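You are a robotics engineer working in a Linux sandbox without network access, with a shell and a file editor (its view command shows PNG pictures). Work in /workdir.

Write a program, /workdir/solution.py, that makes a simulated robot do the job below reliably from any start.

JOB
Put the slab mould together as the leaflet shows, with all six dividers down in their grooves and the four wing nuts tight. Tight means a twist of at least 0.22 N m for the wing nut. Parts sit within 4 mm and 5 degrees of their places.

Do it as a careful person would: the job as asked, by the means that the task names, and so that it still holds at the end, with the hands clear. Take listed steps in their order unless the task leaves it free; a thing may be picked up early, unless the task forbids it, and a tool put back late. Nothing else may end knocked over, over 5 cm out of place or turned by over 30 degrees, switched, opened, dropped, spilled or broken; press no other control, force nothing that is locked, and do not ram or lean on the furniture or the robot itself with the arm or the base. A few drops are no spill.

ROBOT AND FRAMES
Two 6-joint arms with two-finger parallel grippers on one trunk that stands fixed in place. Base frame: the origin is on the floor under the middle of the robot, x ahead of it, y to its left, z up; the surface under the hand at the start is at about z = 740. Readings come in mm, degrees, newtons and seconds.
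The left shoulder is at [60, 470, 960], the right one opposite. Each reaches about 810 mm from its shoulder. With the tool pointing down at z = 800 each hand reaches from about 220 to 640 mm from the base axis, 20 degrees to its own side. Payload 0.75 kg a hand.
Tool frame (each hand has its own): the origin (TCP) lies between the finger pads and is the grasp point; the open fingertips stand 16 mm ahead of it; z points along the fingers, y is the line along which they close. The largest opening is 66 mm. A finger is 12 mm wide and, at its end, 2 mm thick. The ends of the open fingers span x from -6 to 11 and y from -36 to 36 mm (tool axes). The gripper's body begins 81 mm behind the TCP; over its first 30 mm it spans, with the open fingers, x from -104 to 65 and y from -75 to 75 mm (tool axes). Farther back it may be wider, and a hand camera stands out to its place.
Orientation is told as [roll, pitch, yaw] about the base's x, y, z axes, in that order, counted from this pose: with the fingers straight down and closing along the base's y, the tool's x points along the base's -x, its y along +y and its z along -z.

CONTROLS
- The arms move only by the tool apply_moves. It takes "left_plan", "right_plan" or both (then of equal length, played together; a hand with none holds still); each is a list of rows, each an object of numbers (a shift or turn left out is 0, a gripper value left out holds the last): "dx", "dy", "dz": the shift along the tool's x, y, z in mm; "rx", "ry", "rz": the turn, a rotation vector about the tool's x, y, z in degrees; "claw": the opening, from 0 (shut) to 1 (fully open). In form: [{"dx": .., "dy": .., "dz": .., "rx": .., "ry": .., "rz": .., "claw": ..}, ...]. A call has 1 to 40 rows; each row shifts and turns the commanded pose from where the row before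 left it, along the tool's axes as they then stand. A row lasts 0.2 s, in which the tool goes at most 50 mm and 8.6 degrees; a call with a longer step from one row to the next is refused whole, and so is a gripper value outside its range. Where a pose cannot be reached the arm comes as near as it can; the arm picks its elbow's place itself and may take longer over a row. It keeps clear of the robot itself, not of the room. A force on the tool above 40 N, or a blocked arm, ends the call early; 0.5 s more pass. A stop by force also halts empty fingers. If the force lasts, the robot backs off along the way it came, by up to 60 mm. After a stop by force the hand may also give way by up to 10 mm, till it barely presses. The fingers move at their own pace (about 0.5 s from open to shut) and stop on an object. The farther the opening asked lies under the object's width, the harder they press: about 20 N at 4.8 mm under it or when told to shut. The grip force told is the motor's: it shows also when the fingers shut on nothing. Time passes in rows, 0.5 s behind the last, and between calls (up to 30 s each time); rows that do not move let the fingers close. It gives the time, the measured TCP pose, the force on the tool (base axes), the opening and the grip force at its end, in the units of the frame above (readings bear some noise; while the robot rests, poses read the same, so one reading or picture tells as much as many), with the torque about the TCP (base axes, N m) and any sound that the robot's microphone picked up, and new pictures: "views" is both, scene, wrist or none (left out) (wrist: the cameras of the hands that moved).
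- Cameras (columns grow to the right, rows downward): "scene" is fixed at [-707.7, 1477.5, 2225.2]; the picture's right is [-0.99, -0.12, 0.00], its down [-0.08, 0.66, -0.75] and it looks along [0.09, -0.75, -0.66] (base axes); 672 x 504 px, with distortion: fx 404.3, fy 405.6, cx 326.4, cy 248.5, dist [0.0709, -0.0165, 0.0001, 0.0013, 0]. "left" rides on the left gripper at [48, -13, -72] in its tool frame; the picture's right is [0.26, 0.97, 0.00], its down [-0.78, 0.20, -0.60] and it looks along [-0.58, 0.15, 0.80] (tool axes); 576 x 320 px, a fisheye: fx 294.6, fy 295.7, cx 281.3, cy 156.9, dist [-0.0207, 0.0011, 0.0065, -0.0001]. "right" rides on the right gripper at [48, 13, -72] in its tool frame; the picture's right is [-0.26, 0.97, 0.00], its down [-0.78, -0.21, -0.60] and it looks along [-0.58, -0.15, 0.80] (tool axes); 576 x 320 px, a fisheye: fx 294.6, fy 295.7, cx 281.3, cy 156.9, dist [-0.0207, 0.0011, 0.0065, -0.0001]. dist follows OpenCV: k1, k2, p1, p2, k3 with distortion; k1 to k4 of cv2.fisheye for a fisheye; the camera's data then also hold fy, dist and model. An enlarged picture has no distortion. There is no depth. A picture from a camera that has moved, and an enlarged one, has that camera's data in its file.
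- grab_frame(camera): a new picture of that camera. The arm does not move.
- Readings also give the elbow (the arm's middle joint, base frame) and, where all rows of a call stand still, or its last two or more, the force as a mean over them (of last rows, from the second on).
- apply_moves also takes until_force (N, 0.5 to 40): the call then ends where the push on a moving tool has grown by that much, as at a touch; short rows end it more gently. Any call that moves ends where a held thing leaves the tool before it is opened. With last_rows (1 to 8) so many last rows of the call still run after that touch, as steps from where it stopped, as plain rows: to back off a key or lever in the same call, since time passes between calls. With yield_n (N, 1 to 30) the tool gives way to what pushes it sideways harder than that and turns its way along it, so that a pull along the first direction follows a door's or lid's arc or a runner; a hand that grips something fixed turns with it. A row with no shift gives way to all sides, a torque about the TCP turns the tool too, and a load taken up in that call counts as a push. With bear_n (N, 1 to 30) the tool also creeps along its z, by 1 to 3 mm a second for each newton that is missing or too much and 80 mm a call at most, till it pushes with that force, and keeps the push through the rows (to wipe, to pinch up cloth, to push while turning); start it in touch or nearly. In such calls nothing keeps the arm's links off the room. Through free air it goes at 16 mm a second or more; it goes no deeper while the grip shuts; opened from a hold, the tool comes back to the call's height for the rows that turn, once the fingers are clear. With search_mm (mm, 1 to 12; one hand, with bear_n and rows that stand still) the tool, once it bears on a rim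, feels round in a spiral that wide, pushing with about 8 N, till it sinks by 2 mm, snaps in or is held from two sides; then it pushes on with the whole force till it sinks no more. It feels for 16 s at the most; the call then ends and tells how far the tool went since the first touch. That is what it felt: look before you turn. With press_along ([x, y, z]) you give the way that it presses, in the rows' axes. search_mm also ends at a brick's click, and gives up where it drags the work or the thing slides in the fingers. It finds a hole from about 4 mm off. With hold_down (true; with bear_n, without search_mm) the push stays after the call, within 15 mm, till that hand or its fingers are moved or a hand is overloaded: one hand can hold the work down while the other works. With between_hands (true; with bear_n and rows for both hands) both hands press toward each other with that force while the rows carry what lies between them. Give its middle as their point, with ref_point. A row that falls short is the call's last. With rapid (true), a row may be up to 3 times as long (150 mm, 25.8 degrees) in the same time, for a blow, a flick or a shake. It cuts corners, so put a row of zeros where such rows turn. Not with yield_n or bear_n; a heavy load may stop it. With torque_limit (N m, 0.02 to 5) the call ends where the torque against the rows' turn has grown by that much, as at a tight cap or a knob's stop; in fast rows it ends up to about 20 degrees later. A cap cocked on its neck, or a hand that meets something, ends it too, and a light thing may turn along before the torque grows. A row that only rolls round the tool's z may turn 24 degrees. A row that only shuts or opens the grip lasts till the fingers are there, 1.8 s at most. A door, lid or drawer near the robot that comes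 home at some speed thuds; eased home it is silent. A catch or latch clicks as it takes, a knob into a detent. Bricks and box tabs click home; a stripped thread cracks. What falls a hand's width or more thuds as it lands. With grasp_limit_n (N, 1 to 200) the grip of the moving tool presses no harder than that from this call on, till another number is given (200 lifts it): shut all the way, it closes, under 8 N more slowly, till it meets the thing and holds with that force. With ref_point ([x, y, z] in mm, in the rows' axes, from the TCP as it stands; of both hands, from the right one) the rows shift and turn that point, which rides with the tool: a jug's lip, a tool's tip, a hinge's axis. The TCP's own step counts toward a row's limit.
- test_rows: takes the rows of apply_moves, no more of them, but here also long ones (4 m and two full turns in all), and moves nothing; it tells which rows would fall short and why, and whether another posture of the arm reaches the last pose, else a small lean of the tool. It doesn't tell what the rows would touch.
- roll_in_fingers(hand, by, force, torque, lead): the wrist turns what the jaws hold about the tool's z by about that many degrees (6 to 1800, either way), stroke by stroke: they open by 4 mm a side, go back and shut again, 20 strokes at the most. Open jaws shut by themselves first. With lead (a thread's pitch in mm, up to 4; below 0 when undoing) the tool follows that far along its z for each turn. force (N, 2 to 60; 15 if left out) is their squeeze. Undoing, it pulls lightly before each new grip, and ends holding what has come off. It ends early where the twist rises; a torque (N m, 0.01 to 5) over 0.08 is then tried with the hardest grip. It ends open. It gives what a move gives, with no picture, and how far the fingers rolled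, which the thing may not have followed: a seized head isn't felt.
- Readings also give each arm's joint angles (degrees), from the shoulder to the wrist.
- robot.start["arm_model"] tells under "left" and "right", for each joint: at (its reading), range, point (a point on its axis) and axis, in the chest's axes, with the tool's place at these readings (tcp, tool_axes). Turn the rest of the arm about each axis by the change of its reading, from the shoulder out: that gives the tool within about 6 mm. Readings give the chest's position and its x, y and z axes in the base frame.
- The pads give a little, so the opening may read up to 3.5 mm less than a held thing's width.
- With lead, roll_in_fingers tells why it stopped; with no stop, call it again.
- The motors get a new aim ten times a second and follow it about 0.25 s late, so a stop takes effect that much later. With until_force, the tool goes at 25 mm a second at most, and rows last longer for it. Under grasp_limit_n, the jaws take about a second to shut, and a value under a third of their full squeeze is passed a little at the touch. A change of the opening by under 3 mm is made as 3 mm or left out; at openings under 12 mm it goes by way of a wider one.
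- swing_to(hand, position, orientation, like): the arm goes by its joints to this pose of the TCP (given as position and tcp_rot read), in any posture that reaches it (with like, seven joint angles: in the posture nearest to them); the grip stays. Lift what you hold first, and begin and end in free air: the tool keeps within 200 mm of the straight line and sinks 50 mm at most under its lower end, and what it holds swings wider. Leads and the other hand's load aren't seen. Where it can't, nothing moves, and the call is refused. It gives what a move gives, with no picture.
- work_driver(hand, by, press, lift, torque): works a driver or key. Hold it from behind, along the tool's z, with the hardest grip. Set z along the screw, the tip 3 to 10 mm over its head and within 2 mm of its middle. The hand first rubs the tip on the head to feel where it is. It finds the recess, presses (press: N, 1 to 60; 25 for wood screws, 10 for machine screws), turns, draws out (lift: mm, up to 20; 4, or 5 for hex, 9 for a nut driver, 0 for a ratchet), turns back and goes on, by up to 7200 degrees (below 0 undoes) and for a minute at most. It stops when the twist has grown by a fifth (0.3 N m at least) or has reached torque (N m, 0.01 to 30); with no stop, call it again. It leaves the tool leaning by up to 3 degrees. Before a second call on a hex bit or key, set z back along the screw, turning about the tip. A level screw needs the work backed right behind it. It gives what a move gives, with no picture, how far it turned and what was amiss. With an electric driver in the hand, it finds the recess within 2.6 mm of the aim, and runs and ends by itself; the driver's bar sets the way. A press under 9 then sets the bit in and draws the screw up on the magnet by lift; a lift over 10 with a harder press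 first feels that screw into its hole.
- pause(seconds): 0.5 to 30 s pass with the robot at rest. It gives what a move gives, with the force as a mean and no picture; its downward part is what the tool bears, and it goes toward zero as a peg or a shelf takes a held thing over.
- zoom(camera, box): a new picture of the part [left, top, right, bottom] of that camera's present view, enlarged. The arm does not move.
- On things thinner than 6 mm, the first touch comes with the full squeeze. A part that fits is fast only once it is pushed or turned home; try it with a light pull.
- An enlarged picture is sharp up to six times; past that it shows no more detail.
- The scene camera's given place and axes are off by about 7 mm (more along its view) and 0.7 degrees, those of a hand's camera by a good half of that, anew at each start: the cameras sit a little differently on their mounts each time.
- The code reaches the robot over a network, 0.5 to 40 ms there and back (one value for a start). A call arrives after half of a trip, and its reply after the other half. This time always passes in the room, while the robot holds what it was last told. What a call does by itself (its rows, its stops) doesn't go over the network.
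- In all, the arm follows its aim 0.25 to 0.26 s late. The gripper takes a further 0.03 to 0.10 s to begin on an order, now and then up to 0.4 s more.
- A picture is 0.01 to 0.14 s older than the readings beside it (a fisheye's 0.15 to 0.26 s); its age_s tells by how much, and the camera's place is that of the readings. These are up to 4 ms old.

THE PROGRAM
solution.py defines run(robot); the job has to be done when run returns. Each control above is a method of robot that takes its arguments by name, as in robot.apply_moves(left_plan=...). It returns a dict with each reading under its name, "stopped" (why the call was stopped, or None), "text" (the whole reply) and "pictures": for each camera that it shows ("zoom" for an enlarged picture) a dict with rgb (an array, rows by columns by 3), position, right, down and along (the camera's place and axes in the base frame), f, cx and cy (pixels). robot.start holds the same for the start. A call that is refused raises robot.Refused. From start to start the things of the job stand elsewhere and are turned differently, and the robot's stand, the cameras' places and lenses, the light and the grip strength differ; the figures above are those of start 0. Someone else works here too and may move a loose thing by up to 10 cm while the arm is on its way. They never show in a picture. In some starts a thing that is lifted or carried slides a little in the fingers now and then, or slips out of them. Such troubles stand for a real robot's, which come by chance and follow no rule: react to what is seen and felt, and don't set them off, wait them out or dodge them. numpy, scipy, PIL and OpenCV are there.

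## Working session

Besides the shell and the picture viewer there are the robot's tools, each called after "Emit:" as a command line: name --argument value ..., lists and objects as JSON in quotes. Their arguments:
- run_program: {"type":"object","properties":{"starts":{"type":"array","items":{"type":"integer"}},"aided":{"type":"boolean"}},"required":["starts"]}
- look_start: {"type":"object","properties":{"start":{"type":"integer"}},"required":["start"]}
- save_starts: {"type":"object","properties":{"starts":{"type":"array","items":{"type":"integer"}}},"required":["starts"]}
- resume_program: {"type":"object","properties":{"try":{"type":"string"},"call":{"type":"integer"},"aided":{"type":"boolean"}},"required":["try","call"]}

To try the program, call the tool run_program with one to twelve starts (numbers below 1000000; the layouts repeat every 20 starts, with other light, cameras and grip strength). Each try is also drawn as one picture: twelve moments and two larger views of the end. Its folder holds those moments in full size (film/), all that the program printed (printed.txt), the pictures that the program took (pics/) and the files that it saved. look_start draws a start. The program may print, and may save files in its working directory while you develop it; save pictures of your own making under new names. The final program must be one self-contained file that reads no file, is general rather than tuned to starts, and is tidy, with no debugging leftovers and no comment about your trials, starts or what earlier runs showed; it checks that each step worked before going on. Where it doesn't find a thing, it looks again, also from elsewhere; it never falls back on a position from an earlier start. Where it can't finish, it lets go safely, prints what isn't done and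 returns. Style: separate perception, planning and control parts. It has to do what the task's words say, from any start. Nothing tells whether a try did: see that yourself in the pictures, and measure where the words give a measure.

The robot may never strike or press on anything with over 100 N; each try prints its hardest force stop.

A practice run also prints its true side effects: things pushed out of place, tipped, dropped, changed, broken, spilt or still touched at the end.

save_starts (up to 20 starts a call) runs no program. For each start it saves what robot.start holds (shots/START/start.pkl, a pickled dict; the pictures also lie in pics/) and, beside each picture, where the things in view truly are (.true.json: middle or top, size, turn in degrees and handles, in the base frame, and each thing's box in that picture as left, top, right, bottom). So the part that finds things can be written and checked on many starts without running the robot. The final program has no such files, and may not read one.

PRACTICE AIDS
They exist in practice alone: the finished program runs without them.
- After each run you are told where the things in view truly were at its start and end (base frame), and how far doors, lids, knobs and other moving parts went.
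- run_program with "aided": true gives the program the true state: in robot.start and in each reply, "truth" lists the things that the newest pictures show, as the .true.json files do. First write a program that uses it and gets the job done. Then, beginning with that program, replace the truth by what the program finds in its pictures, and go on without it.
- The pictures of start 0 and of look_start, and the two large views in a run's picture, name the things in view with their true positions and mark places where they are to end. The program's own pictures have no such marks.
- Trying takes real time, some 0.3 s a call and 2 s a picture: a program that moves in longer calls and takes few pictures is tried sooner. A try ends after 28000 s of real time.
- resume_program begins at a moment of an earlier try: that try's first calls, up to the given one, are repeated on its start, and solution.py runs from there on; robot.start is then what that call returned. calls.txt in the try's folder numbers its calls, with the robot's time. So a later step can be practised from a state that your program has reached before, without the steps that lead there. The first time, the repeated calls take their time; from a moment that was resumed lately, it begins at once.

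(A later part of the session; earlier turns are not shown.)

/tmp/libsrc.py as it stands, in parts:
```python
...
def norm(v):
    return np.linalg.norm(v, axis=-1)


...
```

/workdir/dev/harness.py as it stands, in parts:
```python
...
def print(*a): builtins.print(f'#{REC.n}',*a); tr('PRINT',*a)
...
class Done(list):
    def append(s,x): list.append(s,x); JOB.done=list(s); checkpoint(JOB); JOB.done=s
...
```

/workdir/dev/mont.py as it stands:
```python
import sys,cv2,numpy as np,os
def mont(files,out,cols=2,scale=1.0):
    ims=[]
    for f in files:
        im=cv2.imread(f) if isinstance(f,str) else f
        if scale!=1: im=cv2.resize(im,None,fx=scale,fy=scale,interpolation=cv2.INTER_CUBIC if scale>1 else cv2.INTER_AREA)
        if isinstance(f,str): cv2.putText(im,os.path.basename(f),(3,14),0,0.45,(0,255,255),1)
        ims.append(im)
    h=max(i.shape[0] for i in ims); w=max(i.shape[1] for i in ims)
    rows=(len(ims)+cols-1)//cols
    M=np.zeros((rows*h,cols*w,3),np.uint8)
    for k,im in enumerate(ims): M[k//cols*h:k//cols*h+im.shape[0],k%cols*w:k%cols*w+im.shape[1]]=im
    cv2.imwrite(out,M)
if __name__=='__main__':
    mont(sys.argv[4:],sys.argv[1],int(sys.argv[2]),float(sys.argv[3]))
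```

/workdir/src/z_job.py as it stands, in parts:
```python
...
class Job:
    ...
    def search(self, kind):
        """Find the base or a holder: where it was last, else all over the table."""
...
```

Emit:
run_program --starts '[415,400,401,402,403,404,405,406,407,408,409,410]'

```text
start 415: the program ran to its end; ended at 1501 s after 964 calls; force stops 0; side effects: none; picture: runs/040_start415/film.png
truly, at the start (base frame, mm): slab mould base middle [524.0, 61.0, 780.0], turned 91.0 degrees; mould side middle [516.0, 464.0, 775.0], turned -7.0 degrees; mould end middle [559.0, 362.0, 775.0], turned -7.0 degrees; long divider middle [488.0, -148.0, 775.0], turned -6.0 degrees; mould side middle [510.0, 414.0, 775.0], turned -7.0 degrees; mould end middle [553.0, 318.0, 775.0], turned -7.0 degrees; long divider middle [484.0, -188.0, 775.0], turned -6.0 degrees; short divider middle [480.0, -228.0, 775.0], turned -6.0 degrees; short divider middle [476.0, -267.0, 775.0], turned -6.0 degrees; short divider middle [472.0, -307.0, 775.0], turned -6.0 degrees; short divider middle [468.0, -347.0, 775.0], turned -6.0 degrees; wing nut middle [437.0, 379.0, 762.0], turned -7.0 degrees; wing nut middle [431.0, 332.0, 762.0], turned -7.0 degrees; wing nut middle [380.0, 386.0, 762.0], turned -7.0 degrees; wing nut middle [375.0, 339.0, 762.0], turned -7.0 degrees; divider holder middle [478.0, -248.0, 752.0], turned -96.0 degrees
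truly, at the end (base frame, mm): slab mould base middle [426.0, 58.0, 780.0], turned 85.0 degrees; mould side middle [522.0, 49.0, 783.0], turned 85.0 degrees; mould end middle [438.0, 175.0, 783.0], turned 175.0 degrees; long divider middle [456.0, 55.0, 783.0], turned 85.0 degrees; mould side middle [331.0, 65.0, 783.0], turned -95.0 degrees; mould end middle [415.0, -62.0, 783.0], turned -5.0 degrees; long divider middle [398.0, 59.0, 783.0], turned 85.0 degrees; short divider middle [420.0, -12.0, 783.0], turned 175.0 degrees; short divider middle [424.0, 34.0, 783.0], turned -5.0 degrees; short divider middle [429.0, 79.0, 783.0], turned 175.0 degrees; short divider middle [433.0, 125.0, 783.0], turned 175.0 degrees; wing nut middle [509.0, -89.0, 820.0], turned -29.0 degrees; wing nut middle [344.0, 204.0, 820.0], turned 69.0 degrees; wing nut middle [320.0, -73.0, 820.0], turned 8.0 degrees; wing nut middle [533.0, 188.0, 820.0], turned 99.0 degrees; wall holder middle [507.0, 395.0, 752.0], turned -97.0 degrees
The mould is together and its nuts are tight.

start 400: the program ran to its end; ended at 1529 s after 992 calls; force stops 0; side effects: none; picture: runs/040_start400/film.png
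truly, at the start (base frame, mm): slab mould base middle [455.0, 31.0, 780.0], turned -86.0 degrees; mould side middle [412.0, 411.0, 775.0], turned 3.0 degrees; mould end middle [472.0, 318.0, 775.0], turned 3.0 degrees; long divider middle [378.0, -191.0, 775.0], turned 5.0 degrees; mould side middle [414.0, 361.0, 775.0], turned 3.0 degrees; mould end middle [474.0, 274.0, 775.0], turned 3.0 degrees; long divider middle [382.0, -231.0, 775.0], turned 5.0 degrees; short divider middle [385.0, -270.0, 775.0], turned 5.0 degrees; short divider middle [389.0, -310.0, 775.0], turned 5.0 degrees; short divider middle [392.0, -350.0, 775.0], turned 5.0 degrees; short divider middle [395.0, -390.0, 775.0], turned 5.0 degrees; wing nut middle [349.0, 314.0, 762.0], turned 3.0 degrees; wing nut middle [351.0, 267.0, 762.0], turned 3.0 degrees; wing nut middle [292.0, 311.0, 762.0], turned 3.0 degrees; wing nut middle [273.0, 242.0, 758.0], turned -9.0 degrees; divider holder middle [387.0, -290.0, 752.0], turned -85.0 degrees
truly, at the end (base frame, mm): slab mould base middle [363.0, 32.0, 780.0], turned -89.0 degrees; mould side middle [459.0, 32.0, 783.0], turned 91.0 degrees; mould end middle [363.0, 150.0, 783.0], turned -179.0 degrees; long divider middle [394.0, 32.0, 783.0], turned -89.0 degrees; mould side middle [269.0, 30.0, 783.0], turned -89.0 degrees; mould end middle [366.0, -88.0, 783.0], turned 1.0 degrees; long divider middle [336.0, 31.0, 783.0], turned -89.0 degrees; short divider middle [366.0, -38.0, 783.0], turned -179.0 degrees; short divider middle [366.0, 8.0, 783.0], turned -179.0 degrees; short divider middle [364.0, 54.0, 783.0], turned -179.0 degrees; short divider middle [364.0, 100.0, 783.0], turned -179.0 degrees; wing nut middle [267.0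, 170.0, 820.0], turned 70.0 degrees; wing nut middle [460.0, -106.0, 820.0], turned -7.0 degrees; wing nut middle [270.0, -108.0, 820.0], turned 5.0 degrees; wing nut middle [457.0, 172.0, 820.0], turned -103.0 degrees; wall holder middle [415.0, 342.0, 752.0], turned -87.0 degrees
Not done: end -

start 401: the program ran to its end; ended at 1638 s after 1049 calls; force stops 0; side effects: none; picture: runs/040_start401/film.png
truly, at the start (base frame, mm): slab mould base middle [544.0, 28.0, 780.0], turned 9.0 degrees; mould side middle [556.0, 453.0, 775.0], turned 1.0 degrees; mould end middle [613.0, 359.0, 775.0], turned 1.0 degrees; long divider middle [526.0, -152.0, 775.0], turned 4.0 degrees; mould side middle [557.0, 403.0, 775.0], turned 1.0 degrees; mould end middle [614.0, 315.0, 775.0], turned 1.0 degrees; long divider middle [528.0, -192.0, 775.0], turned 4.0 degrees; short divider middle [531.0, -232.0, 775.0], turned 4.0 degrees; short divider middle [534.0, -272.0, 775.0], turned 4.0 degrees; short divider middle [537.0, -312.0, 775.0], turned 4.0 degrees; short divider middle [540.0, -352.0, 775.0], turned 4.0 degrees; wing nut middle [490.0, 358.0, 762.0], turned 1.0 degrees; wing nut middle [491.0, 311.0, 762.0], turned 1.0 degrees; wing nut middle [433.0, 356.0, 762.0], turned 1.0 degrees; wing nut middle [422.0, 277.0, 750.0], turned -118.0 degrees; divider holder middle [533.0, -252.0, 752.0], turned -86.0 degrees
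truly, at the end (base frame, mm): slab mould base middle [417.0, 40.0, 780.0], turned 88.0 degrees; mould side middle [513.0, 38.0, 783.0], turned 88.0 degrees; mould end middle [423.0, 159.0, 783.0], turned 179.0 degrees; long divider middle [447.0, 39.0, 783.0], turned 88.0 degrees; mould side middle [322.0, 42.0, 783.0], turned -92.0 degrees; mould end middle [414.0, -79.0, 783.0], turned -1.0 degrees; long divider middle [389.0, 41.0, 783.0], turned 88.0 degrees; short divider middle [416.0, -29.0, 783.0], turned 179.0 degrees; short divider middle [418.0, 17.0, 783.0], turned -1.0 degrees; short divider middle [419.0, 63.0, 783.0], turned 179.0 degrees; short divider middle [421.0, 109.0, 783.0], turned 179.0 degrees; wing nut middle [318.0, -97.0, 820.0], turned 0.0 degrees; wing nut middle [508.0, -102.0, 820.0], turned -11.0 degrees; wing nut middle [516.0, 176.0, 820.0], turned 83.0 degrees; wing nut middle [326.0, 181.0, 820.0], turned -120.0 degrees; wall holder middle [557.0, 385.0, 752.0], turned -89.0 degrees
placing the base: the right hand can't reach far enough
placing the base: the base is not where it was
The mould is together and its nuts are tight.

start 402: the program ran to its end; ended at 1597 s after 1041 calls; force stops 0; side effects: none; picture: runs/040_start402/film.png
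truly, at the start (base frame, mm): slab mould base middle [491.0, 84.0, 780.0], turned -90.0 degrees; mould side middle [476.0, 453.0, 775.0], turned -12.0 degrees; mould end middle [510.0, 348.0, 775.0], turned -12.0 degrees; long divider middle [435.0, -150.0, 775.0], turned 8.0 degrees; mould side middle [466.0, 404.0, 775.0], turned -12.0 degrees; mould end middle [502.0, 305.0, 775.0], turned -12.0 degrees; long divider middle [440.0, -190.0, 775.0], turned 8.0 degrees; short divider middle [446.0, -230.0, 775.0], turned 8.0 degrees; short divider middle [451.0, -269.0, 775.0], turned 8.0 degrees; short divider middle [456.0, -309.0, 775.0], turned 8.0 degrees; short divider middle [462.0, -349.0, 775.0], turned 8.0 degrees; wing nut middle [390.0, 375.0, 762.0], turned -12.0 degrees; wing nut middle [381.0, 329.0, 762.0], turned -12.0 degrees; wing nut middle [320.0, 378.0, 758.0], turned -83.0 degrees; wing nut middle [311.0, 311.0, 750.0], turned 98.0 degrees; divider holder middle [448.0, -249.0, 752.0], turned -82.0 degrees
truly, at the end (base frame, mm): slab mould base middle [361.0, 61.0, 780.0], turned -91.0 degrees; mould side middle [457.0, 60.0, 783.0], turned 89.0 degrees; mould end middle [364.0, 180.0, 783.0], turned 179.0 degrees; long divider middle [392.0, 61.0, 783.0], turned -91.0 degrees; mould side middle [266.0, 62.0, 783.0], turned -91.0 degrees; mould end middle [360.0, -58.0, 783.0], turned -1.0 degrees; long divider middle [334.0, 61.0, 783.0], turned -91.0 degrees; short divider middle [362.0, -7.0, 783.0], turned 179.0 degrees; short divider middle [362.0, 39.0, 783.0], turned -1.0 degrees; short divider middle [363.0, 84.0, 783.0], turned 179.0 degrees; short divider middle [364.0, 131.0, 783.0], turned 179.0 degrees; wing nut middle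 [454.0, -79.0, 820.0], turned -4.0 degrees; wing nut middle [268.0, 201.0, 820.0], turned 65.0 degrees; wing nut middle [458.0, 198.0, 820.0], turned -91.0 degrees; wing nut middle [264.0, -77.0, 820.0], turned 180.0 degrees; wall holder middle [459.0, 381.0, 752.0], turned -101.0 degrees
The mould is together and its nuts are tight.

start 403: the program ran to its end; ended at 1668 s after 1087 calls; force stops 0; side effects: none; picture: runs/040_start403/film.png
truly, at the start (base frame, mm): slab mould base middle [465.0, 113.0, 780.0], turned -91.0 degrees; mould side middle [414.0, 487.0, 775.0], turned -5.0 degrees; mould end middle [461.0, 387.0, 775.0], turned -5.0 degrees; long divider middle [412.0, -99.0, 775.0], turned -3.0 degrees; mould side middle [410.0, 437.0, 775.0], turned -5.0 degrees; mould end middle [458.0, 343.0, 775.0], turned -5.0 degrees; long divider middle [410.0, -138.0, 775.0], turned -3.0 degrees; short divider middle [407.0, -178.0, 775.0], turned -3.0 degrees; short divider middle [405.0, -218.0, 775.0], turned -3.0 degrees; short divider middle [403.0, -258.0, 775.0], turned -3.0 degrees; short divider middle [400.0, -298.0, 775.0], turned -3.0 degrees; wing nut middle [339.0, 399.0, 762.0], turned -5.0 degrees; wing nut middle [328.0, 345.0, 758.0], turned -105.0 degrees; wing nut middle [282.0, 403.0, 762.0], turned -5.0 degrees; wing nut middle [269.0, 325.0, 750.0], turned 87.0 degrees; divider holder middle [406.0, -198.0, 752.0], turned -93.0 degrees
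truly, at the end (base frame, mm): slab mould base middle [401.0, 107.0, 780.0], turned -107.0 degrees; mould side middle [492.0, 79.0, 783.0], turned 73.0 degrees; mould end middle [438.0, 220.0, 783.0], turned 163.0 degrees; long divider middle [430.0, 98.0, 783.0], turned 72.0 degrees; mould side middle [310.0, 135.0, 783.0], turned -107.0 degrees; mould end middle [366.0, -7.0, 783.0], turned -17.0 degrees; long divider middle [374.0, 115.0, 783.0], turned 72.0 degrees; short divider middle [381.0, 41.0, 783.0], turned -17.0 degrees; short divider middle [395.0, 84.0, 783.0], turned 163.0 degrees; short divider middle [409.0, 128.0, 783.0], turned 163.0 degrees; short divider middle [423.0, 173.0, 783.0], turned -17.0 degrees; wing nut middle [351.0, 268.0, 820.0], turned 75.0 degrees; wing nut middle [451.0, -54.0, 820.0], turned -7.0 degrees; wing nut middle [533.0, 212.0, 820.0], turned 96.0 degrees; wing nut middle [269.0, 2.0, 820.0], turned -126.0 degrees; wall holder middle [408.0, 417.0, 752.0], turned -95.0 degrees
The mould is together and its nuts are tight.

start 404: the program ran to its end; ended at 1841 s after 1108 calls; force stops 0; side effects: none; picture: runs/040_start404/film.png
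truly, at the start (base frame, mm): slab mould base middle [543.0, 157.0, 780.0], turned -89.0 degrees; mould side middle [518.0, 555.0, 775.0], turned -11.0 degrees; mould end middle [553.0, 450.0, 775.0], turned -11.0 degrees; long divider middle [512.0, -52.0, 775.0], turned -1.0 degrees; mould side middle [508.0, 506.0, 775.0], turned -11.0 degrees; mould end middle [545.0, 407.0, 775.0], turned -11.0 degrees; long divider middle [512.0, -92.0, 775.0], turned -1.0 degrees; short divider middle [511.0, -132.0, 775.0], turned -1.0 degrees; short divider middle [510.0, -172.0, 775.0], turned -1.0 degrees; short divider middle [509.0, -212.0, 775.0], turned -1.0 degrees; short divider middle [508.0, -252.0, 775.0], turned -1.0 degrees; wing nut middle [516.0, 380.0, 751.0], turned 174.0 degrees; wing nut middle [424.0, 430.0, 762.0], turned -11.0 degrees; wing nut middle [416.0, 478.0, 758.0], turned 138.0 degrees; wing nut middle [360.0, 466.0, 758.0], turned -122.0 degrees; divider holder middle [510.0, -152.0, 752.0], turned -91.0 degrees
truly, at the end (base frame, mm): slab mould base middle [369.0, 219.0, 780.0], turned -93.0 degrees; mould side middle [275.0, 224.0, 783.0], turned -93.0 degrees; mould end middle [377.0, 338.0, 783.0], turned 177.0 degrees; long divider middle [400.0, 217.0, 783.0], turned 87.0 degrees; mould side middle [464.0, 215.0, 783.0], turned 87.0 degrees; mould end middle [364.0, 100.0, 783.0], turned -3.0 degrees; long divider middle [342.0, 220.0, 783.0], turned 87.0 degrees; short divider middle [366.0, 150.0, 783.0], turned -3.0 degrees; short divider middle [369.0, 196.0, 783.0], turned 177.0 degrees; short divider middle [371.0, 242.0, 783.0], turned 177.0 degrees; short divider middle [374.0, 288.0, 783.0], turned 177.0 degrees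; wing nut middle [267.0, 85.0, 820.0], turned 43.0 degrees; wing nut middle [457.0, 75.0, 820.0], turned 84.0 degrees; wing nut middle [472.0, 353.0, 820.0], turned 85.0 degrees; wing nut middle [282.0, 363.0, 820.0], turned -85.0 degrees; wall holder middle [505.0, 486.0, 752.0], turned -101.0 degrees
short 1: the short #3 has slipped out of the hand
wing nut 3: the nut #2 is not where it was
The mould is together and its nuts are tight.

start 405: the program ran to its end; ended at 1615 s after 979 calls; force stops 0; side effects: none; picture: runs/040_start405/film.png
truly, at the start (base frame, mm): slab mould base middle [537.0, 194.0, 780.0], turned -92.0 degrees; mould side middle [480.0, 560.0, 775.0], turned 9.0 degrees; mould end middle [550.0, 474.0, 775.0], turned 9.0 degrees; long divider middle [512.0, -43.0, 775.0], turned 8.0 degrees; mould side middle [488.0, 511.0, 775.0], turned 9.0 degrees; mould end middle [557.0, 431.0, 775.0], turned 9.0 degrees; long divider middle [518.0, -83.0, 775.0], turned 8.0 degrees; short divider middle [524.0, -122.0, 775.0], turned 8.0 degrees; short divider middle [530.0, -162.0, 775.0], turned 8.0 degrees; short divider middle [536.0, -201.0, 775.0], turned 8.0 degrees; short divider middle [541.0, -241.0, 775.0], turned 8.0 degrees; wing nut middle [428.0, 456.0, 762.0], turned 9.0 degrees; wing nut middle [436.0, 410.0, 762.0], turned 9.0 degrees; wing nut middle [361.0, 446.0, 758.0], turned -14.0 degrees; wing nut middle [380.0, 401.0, 762.0], turned 9.0 degrees; divider holder middle [527.0, -142.0, 752.0], turned -82.0 degrees
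truly, at the end (base frame, mm): slab mould base middle [367.0, 201.0, 780.0], turned -91.0 degrees; mould side middle [463.0, 199.0, 783.0], turned 89.0 degrees; mould end middle [371.0, 320.0, 783.0], turned 179.0 degrees; long divider middle [397.0, 200.0, 783.0], turned 89.0 degrees; mould side middle [272.0, 203.0, 783.0], turned -91.0 degrees; mould end middle [366.0, 82.0, 783.0], turned -1.0 degrees; long divider middle [339.0, 201.0, 783.0], turned 89.0 degrees; short divider middle [366.0, 132.0, 783.0], turned 179.0 degrees; short divider middle [368.0, 177.0, 783.0], turned 179.0 degrees; short divider middle [368.0, 224.0, 783.0], turned 179.0 degrees; short divider middle [370.0, 270.0, 783.0], turned 179.0 degrees; wing nut middle [270.0, 64.0, 820.0], turned 47.0 degrees; wing nut middle [460.0, 60.0, 820.0], turned 81.0 degrees; wing nut middle [275.0, 342.0, 820.0], turned -86.0 degrees; wing nut middle [465.0, 338.0, 820.0], turned 108.0 degrees; wall holder middle [493.0, 490.0, 752.0], turned -81.0 degrees
side +: the side #2 has slipped out of the hand
The mould is together and its nuts are tight.

start 406: the program ran to its end; ended at 1592 s after 1035 calls; force stops 0; side effects: none; picture: runs/040_start406/film.png
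truly, at the start (base frame, mm): slab mould base middle [433.0, 139.0, 780.0], turned -88.0 degrees; mould side middle [413.0, 504.0, 775.0], turned -1.0 degrees; mould end middle [466.0, 407.0, 775.0], turned -1.0 degrees; long divider middle [452.0, -97.0, 775.0], turned -11.0 degrees; mould side middle [412.0, 454.0, 775.0], turned -1.0 degrees; mould end middle [465.0, 363.0, 775.0], turned -1.0 degrees; long divider middle [444.0, -136.0, 775.0], turned -11.0 degrees; short divider middle [437.0, -176.0, 775.0], turned -11.0 degrees; short divider middle [429.0, -215.0, 775.0], turned -11.0 degrees; short divider middle [422.0, -254.0, 775.0], turned -11.0 degrees; short divider middle [414.0, -293.0, 775.0], turned -11.0 degrees; wing nut middle [343.0, 412.0, 762.0], turned -1.0 degrees; wing nut middle [342.0, 365.0, 762.0], turned -1.0 degrees; wing nut middle [286.0, 413.0, 762.0], turned -1.0 degrees; wing nut middle [280.0, 345.0, 758.0], turned 170.0 degrees; divider holder middle [433.0, -195.0, 752.0], turned -101.0 degrees
truly, at the end (base frame, mm): slab mould base middle [406.0, 119.0, 780.0], turned -109.0 degrees; mould side middle [316.0, 150.0, 783.0], turned -109.0 degrees; mould end middle [446.0, 232.0, 783.0], turned 161.0 degrees; long divider middle [434.0, 109.0, 783.0], turned 71.0 degrees; mould side middle [496.0, 89.0, 783.0], turned 71.0 degrees; mould end middle [367.0, 7.0, 783.0], turned -19.0 degrees; long divider middle [379.0, 128.0, 783.0], turned 71.0 degrees; short divider middle [383.0, 54.0, 783.0], turned 161.0 degrees; short divider middle [399.0, 97.0, 783.0], turned 161.0 degrees; short divider middle [413.0, 141.0, 783.0], turned -19.0 degrees; short divider middle [429.0, 184.0, 783.0], turned 161.0 degrees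; wing nut middle [271.0, 19.0, 820.0], turned 62.0 degrees; wing nut middle [362.0, 282.0, 820.0], turned 95.0 degrees; wing nut middle [541.0, 219.0, 820.0], turned 96.0 degrees; wing nut middle [450.0, -43.0, 820.0], turned 155.0 degrees; wall holder middle [411.0, 434.0, 752.0], turned -91.0 degrees
The mould is together and its nuts are tight.

start 407: the program ran to its end; ended at 1663 s after 1085 calls; force stops 0; side effects: none; picture: runs/040_start407/film.png
truly, at the start (base frame, mm): slab mould base middle [521.0, 41.0, 780.0], turned -92.0 degrees; mould side middle [522.0, 397.0, 775.0], turned 1.0 degrees; mould end middle [578.0, 302.0, 775.0], turned 1.0 degrees; long divider middle [489.0, -192.0, 775.0], turned -8.0 degrees; mould side middle [523.0, 347.0, 775.0], turned 1.0 degrees; mould end middle [579.0, 258.0, 775.0], turned 1.0 degrees; long divider middle [484.0, -231.0, 775.0], turned -8.0 degrees; short divider middle [478.0, -271.0, 775.0], turned -8.0 degrees; short divider middle [473.0, -310.0, 775.0], turned -8.0 degrees; short divider middle [467.0, -350.0, 775.0], turned -8.0 degrees; short divider middle [462.0, -390.0, 775.0], turned -8.0 degrees; wing nut middle [455.0, 302.0, 762.0], turned 1.0 degrees; wing nut middle [456.0, 255.0, 762.0], turned 1.0 degrees; wing nut middle [398.0, 302.0, 762.0], turned 1.0 degrees; wing nut middle [359.0, 229.0, 750.0], turned 6.0 degrees; divider holder middle [475.0, -291.0, 752.0], turned -98.0 degrees
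truly, at the end (base frame, mm): slab mould base middle [406.0, 26.0, 780.0], turned -89.0 degrees; mould side middle [502.0, 27.0, 783.0], turned 91.0 degrees; mould end middle [404.0, 144.0, 783.0], turned -179.0 degrees; long divider middle [379.0, 25.0, 783.0], turned -88.0 degrees; mould side middle [311.0, 24.0, 783.0], turned -89.0 degrees; mould end middle [410.0, -93.0, 783.0], turned 1.0 degrees; long divider middle [437.0, 26.0, 783.0], turned -88.0 degrees; short divider middle [409.0, -43.0, 783.0], turned -179.0 degrees; short divider middle [408.0, 3.0, 783.0], turned 1.0 degrees; short divider middle [407.0, 49.0, 783.0], turned -179.0 degrees; short divider middle [406.0, 94.0, 783.0], turned -179.0 degrees; wing nut middle [308.0, 163.0, 820.0], turned 74.0 degrees; wing nut middle [504.0, -111.0, 820.0], turned -14.0 degrees; wing nut middle [498.0, 167.0, 820.0], turned 92.0 degrees; wing nut middle [314.0, -115.0, 820.0], turned 10.0 degrees; divider holder middle [475.0, -291.0, 752.0], turned -98.0 degrees
end -: the end #0 is not where it was
The mould is together and its nuts are tight.

start 408: the program ran to its end; ended at 1639 s after 1051 calls; force stops 0; side effects: none; picture: runs/040_start408/film.png
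truly, at the start (base frame, mm): slab mould base middle [465.0, 55.0, 780.0], turned -93.0 degrees; mould side middle [460.0, 440.0, 775.0], turned 0.0 degrees; mould end middle [515.0, 344.0, 775.0], turned 0.0 degrees; long divider middle [459.0, -151.0, 775.0], turned -2.0 degrees; mould side middle [460.0, 390.0, 775.0], turned 0.0 degrees; mould end middle [515.0, 300.0, 775.0], turned 0.0 degrees; long divider middle [458.0, -191.0, 775.0], turned -2.0 degrees; short divider middle [457.0, -231.0, 775.0], turned -2.0 degrees; short divider middle [456.0, -271.0, 775.0], turned -2.0 degrees; short divider middle [455.0, -311.0, 775.0], turned -2.0 degrees; short divider middle [454.0, -351.0, 775.0], turned -2.0 degrees; wing nut middle [357.0, 342.0, 758.0], turned 105.0 degrees; wing nut middle [392.0, 299.0, 762.0], turned 0.0 degrees; wing nut middle [341.0, 266.0, 751.0], turned 178.0 degrees; wing nut middle [295.0, 356.0, 750.0], turned -7.0 degrees; divider holder middle [456.0, -251.0, 752.0], turned -92.0 degrees
truly, at the end (base frame, mm): slab mould base middle [363.0, 53.0, 780.0], turned -90.0 degrees; mould side middle [268.0, 54.0, 783.0], turned -90.0 degrees; mould end middle [364.0, 172.0, 783.0], turned 180.0 degrees; long divider middle [335.0, 54.0, 783.0], turned -90.0 degrees; mould side middle [458.0, 53.0, 783.0], turned 90.0 degrees; mould end middle [363.0, -66.0, 783.0], turned 0.0 degrees; long divider middle [392.0, 54.0, 783.0], turned -90.0 degrees; short divider middle [363.0, -15.0, 783.0], turned 180.0 degrees; short divider middle [363.0, 31.0, 783.0], turned 0.0 degrees; short divider middle [363.0, 77.0, 783.0], turned 180.0 degrees; short divider middle [364.0, 123.0, 783.0], turned 180.0 degrees; wing nut middle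 [267.0, -85.0, 820.0], turned 4.0 degrees; wing nut middle [457.0, -86.0, 820.0], turned -10.0 degrees; wing nut middle [458.0, 192.0, 820.0], turned 80.0 degrees; wing nut middle [268.0, 193.0, 820.0], turned -121.0 degrees; wall holder middle [461.0, 368.0, 752.0], turned -90.0 degrees
The mould is together and its nuts are tight.

start 409: the program ran to its end; ended at 1494 s after 1000 calls; force stops 0; side effects: none; picture: runs/040_start409/film.png
truly, at the start (base frame, mm): slab mould base middle [473.0, 72.0, 780.0], turned -83.0 degrees; mould side middle [429.0, 466.0, 775.0], turned 0.0 degrees; mould end middle [484.0, 370.0, 775.0], turned 0.0 degrees; long divider middle [472.0, -152.0, 775.0], turned 0.0 degrees; mould side middle [429.0, 416.0, 775.0], turned 0.0 degrees; mould end middle [484.0, 326.0, 775.0], turned 0.0 degrees; long divider middle [472.0, -192.0, 775.0], turned 0.0 degrees; short divider middle [472.0, -232.0, 775.0], turned 0.0 degrees; short divider middle [472.0, -272.0, 775.0], turned 0.0 degrees; short divider middle [472.0, -312.0, 775.0], turned 0.0 degrees; short divider middle [472.0, -352.0, 775.0], turned 0.0 degrees; wing nut middle [361.0, 372.0, 762.0], turned 0.0 degrees; wing nut middle [361.0, 325.0, 762.0], turned 0.0 degrees; wing nut middle [304.0, 372.0, 762.0], turned 0.0 degrees; wing nut middle [304.0, 325.0, 762.0], turned 0.0 degrees; divider holder middle [472.0, -252.0, 752.0], turned -90.0 degrees
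truly, at the end (base frame, mm): slab mould base middle [374.0, 49.0, 780.0], turned -89.0 degrees; mould side middle [280.0, 48.0, 783.0], turned -89.0 degrees; mould end middle [373.0, 167.0, 783.0], turned -179.0 degrees; long divider middle [347.0, 48.0, 783.0], turned -89.0 degrees; mould side middle [470.0, 50.0, 783.0], turned 91.0 degrees; mould end middle [378.0, -70.0, 783.0], turned 1.0 degrees; long divider middle [405.0, 49.0, 783.0], turned -89.0 degrees; short divider middle [377.0, -20.0, 783.0], turned -179.0 degrees; short divider middle [376.0, 26.0, 783.0], turned 1.0 degrees; short divider middle [375.0, 72.0, 783.0], turned -179.0 degrees; short divider middle [375.0, 118.0, 783.0], turned -179.0 degrees; wing nut middle [277.0, 186.0, 820.0], turned 66.0 degrees; wing nut middle [472.0, -88.0, 820.0], turned -13.0 degrees; wing nut middle [467.0, 189.0, 820.0], turned 83.0 degrees; wing nut middle [282.0, -92.0, 820.0], turned 23.0 degrees; wall holder middle [429.0, 396.0, 752.0], turned -90.0 degrees
The mould is together and its nuts are tight.

start 410: the program ran to its end; ended at 1501 s after 964 calls; force stops 0; side effects: none; picture: runs/040_start410/film.png
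truly, at the start (base frame, mm): slab mould base middle [503.0, 84.0, 780.0], turned -92.0 degrees; mould side middle [431.0, 448.0, 775.0], turned 6.0 degrees; mould end middle [496.0, 358.0, 775.0], turned 6.0 degrees; long divider middle [501.0, -139.0, 775.0], turned -6.0 degrees; mould side middle [437.0, 398.0, 775.0], turned 6.0 degrees; mould end middle [501.0, 314.0, 775.0], turned 6.0 degrees; long divider middle [497.0, -179.0, 775.0], turned -6.0 degrees; short divider middle [493.0, -219.0, 775.0], turned -6.0 degrees; short divider middle [489.0, -259.0, 775.0], turned -6.0 degrees; short divider middle [485.0, -298.0, 775.0], turned -6.0 degrees; short divider middle [481.0, -338.0, 775.0], turned -6.0 degrees; wing nut middle [374.0, 347.0, 762.0], turned 6.0 degrees; wing nut middle [375.0, 288.0, 758.0], turned 125.0 degrees; wing nut middle [317.0, 341.0, 762.0], turned 6.0 degrees; wing nut middle [322.0, 294.0, 762.0], turned 6.0 degrees; divider holder middle [491.0, -239.0, 752.0], turned -96.0 degrees
truly, at the end (base frame, mm): slab mould base middle [361.0, 75.0, 780.0], turned -90.0 degrees; mould side middle [457.0, 75.0, 783.0], turned 90.0 degrees; mould end middle [362.0, 194.0, 783.0], turned -180.0 degrees; long divider middle [391.0, 75.0, 783.0], turned 90.0 degrees; mould side middle [266.0, 75.0, 783.0], turned -90.0 degrees; mould end middle [362.0, -45.0, 783.0], turned 0.0 degrees; long divider middle [333.0, 75.0, 783.0], turned 90.0 degrees; short divider middle [363.0, 6.0, 783.0], turned -180.0 degrees; short divider middle [363.0, 52.0, 783.0], turned 0.0 degrees; short divider middle [362.0, 98.0, 783.0], turned -180.0 degrees; short divider middle [362.0, 144.0, 783.0], turned -180.0 degrees; wing nut middle [266.0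, 213.0, 820.0], turned 73.0 degrees; wing nut middle [457.0, -64.0, 820.0], turned 171.0 degrees; wing nut middle [456.0, 214.0, 820.0], turned 89.0 degrees; wing nut middle [267.0, -65.0, 820.0], turned 9.0 degrees; wall holder middle [439.0, 378.0, 752.0], turned -84.0 degrees
The mould is together and its nuts are tight.
```

```bash
cd /workdir; md5sum solution.py; ls runs/040_start400; ls runs/040_start400/pics | tail -8; cat runs/040_start400/printed.txt; tail -5 runs/040_start400/calls.txt | cut -c1-250; grep -n "def is_seated" -A14 src/*.py; grep -n "^SEATS" -B3 -A10 src/*.py
```

```text
e71750772455238565de411a017eed8e  solution.py
calls.txt
film
film.png
pics
printed.txt
solution.py
968_left.json
968_left.png
969_zoom.json
969_zoom.png
994_left.json
994_left.png
995_zoom.json
995_zoom.png
Not done: end -
988 1525.2 s apply_moves
989 1525.2 s grab_frame
990 1525.4 s zoom
991 1525.5 s zoom
992 1529.1 s apply_moves
src/l_grips.py:55:def is_seated(belief, name, seat, within=3.0):
src/l_grips.py-56-    kind = belief.bodies[name].kind
src/l_grips.py-57-    corners = np.array([(x * LENGTH[kind] / 2, 0, z) for x in (-1, 1) for z in (0, HEIGHT)])
src/l_grips.py-58-    return any(np.abs(apply(inv(seat @ turn) @ belief.pose(name), corners) - corners).max() < within
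src/l_grips.py-59-               for turn in seat_turns(kind))
src/l_grips.py-60-
src/l_grips.py-61-
src/l_grips.py-62-def standing_places(belief, kind):
src/l_grips.py-63-    """The slots and the seats in which a kind of part can stand."""
src/l_grips.py-64-    return ([belief.pose(holder) @ shift(x, y, HOLDER_FLOOR) for holder, slots in SLOTS.items() for _, x, y in slots]
src/l_grips.py-65-            + [belief.pose("base") @ local for part, local, _ in SEATS.values() if part == kind])
src/l_grips.py-66-
src/l_grips.py-67-
src/l_grips.py-68-def entry_height(kind):
src/l_grips.py-69-    """How far above its seat a part first meets the studs or grooves."""
src/l_grips.py-13-
src/l_grips.py-14-# Each seat: the kind of part, its pose on the base, and the seats whose grooves hold it.
src/l_grips.py-15-SIDES, ENDS = ("side -", "side +"), ("end -", "end +")
src/l_grips.py:16:SEATS = {
src/l_grips.py-17-    "side -": ("side", planar(0, -STUD_V, BASE_SIZE[2], 0), ()),
src/l_grips.py-18-    "side +": ("side", planar(0, STUD_V, BASE_SIZE[2], 180), ()),
src/l_grips.py-19-    "end -": ("end", planar(-END_U, 0, BASE_SIZE[2], -90), SIDES),
src/l_grips.py-20-    "end +": ("end", planar(END_U, 0, BASE_SIZE[2], 90), SIDES),
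src/l_grips.py-21-    **{f"long {k}": ("long", planar(0, v, BASE_SIZE[2], 0), ENDS) for k, v in enumerate((-LONG_V, LONG_V))},
src/l_grips.py-22-    **{f"short {k}": ("short", planar(u, 0, BASE_SIZE[2], 90), SIDES) for k, u in enumerate(SHORT_U)},
src/l_grips.py-23-}
src/l_grips.py-24-
src/l_grips.py-25-
src/l_grips.py-26-def cheapest(options):
```

View /workdir/runs/040_start400/film.png

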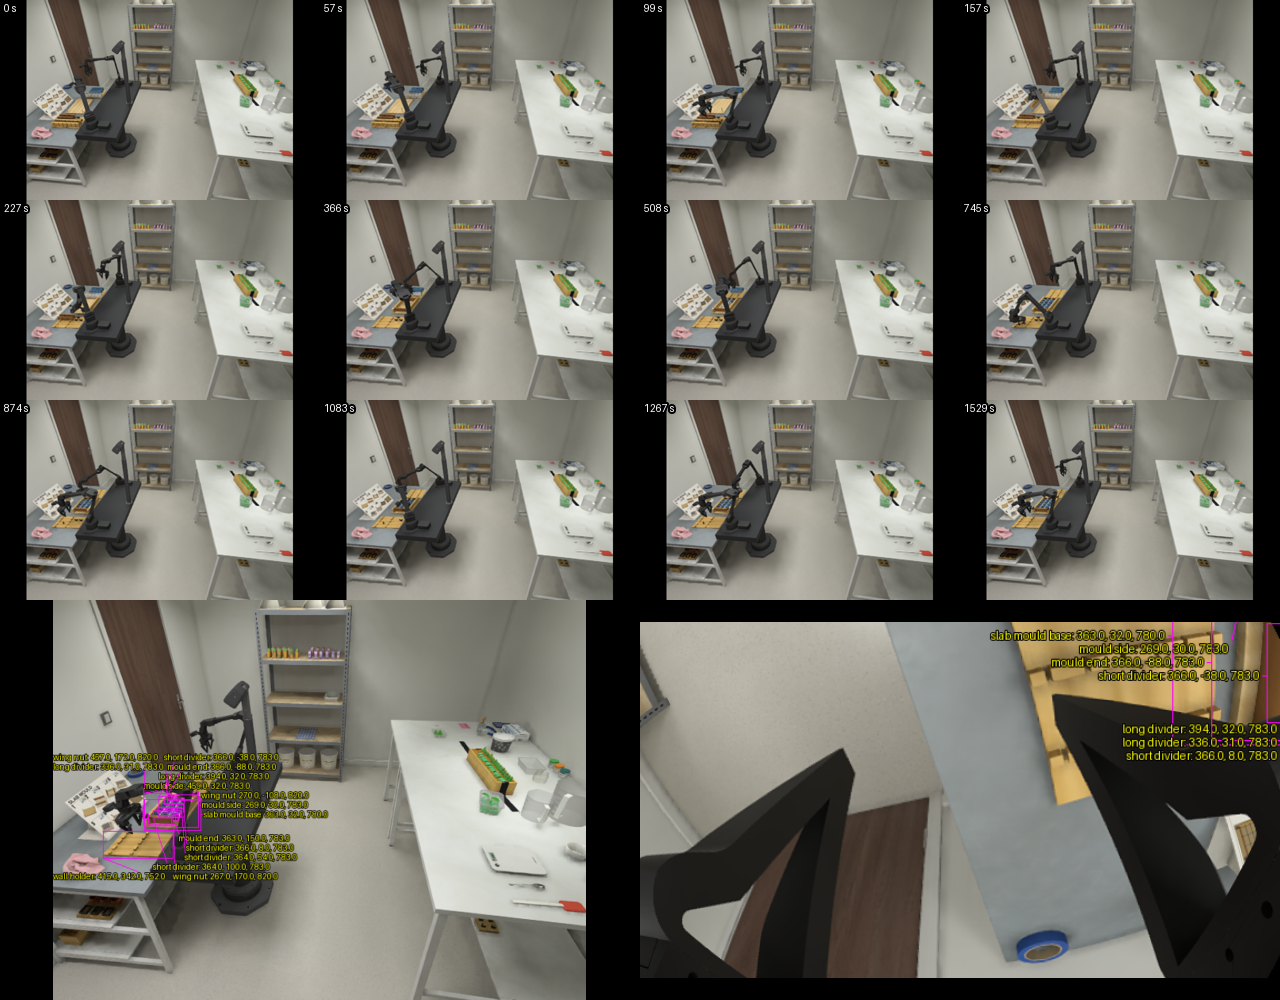

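```bash
cd /workdir; ls runs/040_start400/pics | sort -n | tail -8; ls runs/040_start400/pics | wc -l; ls runs/040_start400/film; grep -n "END_U\|LONG_V\|SHORT_U\|STUD_V" src/b_shapes.py | head -5
cat > dev/judge.py <<'EOF'
import sys,re,numpy as np
# stdin: "start|base x y yaw|kind x y z yaw;..." lines
PL={'side':[(0,-95),(0,95)],'end':[(-119,0),(119,0)],'long':[(0,-29),(0,29)],'short':[(u,0) for u in(-69,-23,23,69)],'nut':[(u,v) for u in(-139,139) for v in(-95,95)]}
for line in sys.stdin:
    s,b,rest=line.strip().split('|'); bx,by,yaw=map(float,b.split()); c,n=np.cos(np.radians(yaw)),np.sin(np.radians(yaw)); out=[]
    for it in rest.split(';'):
        k,x,y=it.split(); d=np.array([float(x)-bx,float(y)-by]); uv=np.array([c*d[0]+n*d[1],-n*d[0]+c*d[1]])
        out.append((round(min(np.linalg.norm(uv-p) for p in PL[k]),1),k))
    print(s,len(out),'worst',max(out),'ends',[o[0] for o in out if o[1]=='end'])
EOF
python3 dev/judge.py <<'EOF'
415|426 58 85|side 522 49;end 438 175;long 456 55;side 331 65;end 415 -62;long 398 59;short 420 -12;short 424 34;short 429 79;short 433 125;nut 509 -89;nut 344 204;nut 320 -73;nut 533 188
400|363 32 -89|side 459 32;end 363 150;long 394 32;side 269 30;end 366 -88;long 336 31;short 366 -38;short 366 8;short 364 54;short 364 100;nut 267 170;nut 460 -106;nut 270 -108;nut 457 172
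401|417 40 88|side 513 38;end 423 159;long 447 39;side 322 42;end 414 -79;long 389 41;short 416 -29;short 418 17;short 419 63;short 421 109;nut 318 -97;nut 508 -102;nut 516 176;nut 326 181
402|361 61 -91|side 457 60;end 364 180;long 392 61;side 266 62;end 360 -58;long 334 61;short 362 -7;short 362 39;short 363 84;short 364 131;nut 454 -79;nut 268 201;nut 458 198;nut 264 -77
403|401 107 -107|side 492 79;end 438 220;long 430 98;side 310 135;end 366 -7;long 374 115;short 381 41;short 395 84;short 409 128;short 423 173;nut 351 268;nut 451 -54;nut 533 212;nut 269 2
404|369 219 -93|side 275 224;end 377 338;long 400 217;side 464 215;end 364 100;long 342 220;short 366 150;short 369 196;short 371 242;short 374 288;nut 267 85;nut 457 75;nut 472 353;nut 282 363
405|367 201 -91|side 463 199;end 371 320;long 397 200;side 272 203;end 366 82;long 339 201;short 366 132;short 368 177;short 368 224;short 370 270;nut 270 64;nut 460 60;nut 275 342;nut 465 338
406|406 119 -109|side 316 150;end 446 232;long 434 109;side 496 89;end 367 7;long 379 128;short 383 54;short 399 97;short 413 141;short 429 184;nut 271 19;nut 362 282;nut 541 219;nut 450 -43
407|406 26 -89|side 502 27;end 404 144;long 379 25;side 311 24;end 410 -93;long 437 26;short 409 -43;short 408 3;short 407 49;short 406 94;nut 308 163;nut 504 -111;nut 498 167;nut 314 -115
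408|363 53 -90|side 268 54;end 364 172;long 335 54;side 458 53;end 363 -66;long 392 54;short 363 -15;short 363 31;short 363 77;short 364 123;nut 267 -85;nut 457 -86;nut 458 192;nut 268 193
409|374 49 -89|side 280 48;end 373 167;long 347 48;side 470 50;end 378 -70;long 405 49;short 377 -20;short 376 26;short 375 72;short 375 118;nut 277 186;nut 472 -88;nut 467 189;nut 282 -92
410|361 75 -90|side 457 75;end 362 194;long 391 75;side 266 75;end 362 -45;long 333 75;short 363 6;short 363 52;short 362 98;short 362 144;nut 266 213;nut 457 -64;nut 456 214;nut 267 -65
EOF
```

```text
1049_left.json
1049_left.png
1051_right.json
1051_right.png
1052_zoom.json
1052_zoom.png
1053_zoom.json
1053_zoom.png
654
00_0s.png
01_57s.png
02_99s.png
03_157s.png
04_227s.png
05_366s.png
06_508s.png
07_745s.png
08_874s.png
09_1083s.png
10_1267s.png
11_1529s.png
7:STUD_U, STUD_V, STUD_TOP = 139.0, 95.0, 80.0
11:END_U = 119.0
12:LONG_V = 29.0
13:SHORT_U = (-69.0, -23.0, 23.0, 69.0)
160:STUDS = [(u * STUD_U, v * STUD_V) for u in (-1, 1) for v in (-1, 1)]
415 14 worst (np.float64(2.2), 'short') ends [np.float64(2.2), np.float64(1.6)]
400 14 worst (np.float64(2.8), 'short') ends [np.float64(2.3), np.float64(1.4)]
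401 14 worst (np.float64(1.8), 'short') ends [np.float64(1.8), np.float64(1.2)]
402 14 worst (np.float64(2.4), 'short') ends [np.float64(0.9), np.float64(1.1)]
403 14 worst (np.float64(2.3), 'end') ends [np.float64(2.3), np.float64(0.3)]
404 14 worst (np.float64(2.1), 'long') ends [np.float64(1.8), np.float64(1.2)]
405 14 worst (np.float64(1.9), 'end') ends [np.float64(1.9), np.float64(1.1)]
406 14 worst (np.float64(1.3), 'end') ends [np.float64(1.3), np.float64(0.6)]
407 14 worst (np.float64(2.1), 'long') ends [np.float64(1.0), np.float64(1.9)]
408 14 worst (np.float64(1.4), 'short') ends [np.float64(1.0), np.float64(0.0)]
409 14 worst (np.float64(2.2), 'short') ends [np.float64(1.5), np.float64(1.9)]
410 14 worst (np.float64(2.0), 'short') ends [np.float64(1.0), np.float64(1.4)]
```

```bash
cd /workdir; python3 dev/mont.py /tmp/rev400.png 2 1.2 runs/040_start400/pics/1052_zoom.png runs/040_start400/pics/1053_zoom.png; grep -h "review" runs/034_start*/trace.txt runs/032_start*/trace.txt runs/039*/trace.txt | grep -v CHECK | python3 -c "
import sys,re,numpy as np
rows=[]
for l in sys.stdin:
    m=re.search(r'review (.*?) \[(.*)\]',l)
    if m: rows.append((m.group(1),np.array(m.group(2).split(),float)))
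print(len(rows))
for k in sorted({r[0] for r in rows}):
    a=np.abs(np.array([r[1] for r in rows if r[0]==k])); print(k,len(a),a.max(0),np.percentile(a.max(1),[50,90]).round(1))
"
```

```text
240
end + 24 [2.9 1.5 1.1 2.9 1.3 1.5] [1.5 2.2]
end - 24 [1.3 1.4 1.2 1.3 0.7 0.9] [1.  1.2]
long 0 24 [1.  2.5 1.2 1.  2.8 1.1] [2.  2.5]
long 1 24 [1.1 2.6 1.2 1.1 2.3 1.7] [1.8 2.3]
short 0 24 [1.6 1.4 1.7 1.6 1.5 1.6] [1.3 1.7]
short 1 24 [1.7 1.8 1.8 1.7 1.4 1.6] [1.4 1.7]
short 2 24 [2.1 1.7 1.9 2.1 1.8 1.5] [1.5 1.9]
short 3 24 [2.2 1.4 1.8 2.2 1.5 1.8] [1.6 2. ]
side + 24 [1.  1.  1.4 1.  1.  1.7] [1.1 1.4]
side - 24 [0.9 1.4 1.  0.9 2.  0.9] [1.4 1.7]
```

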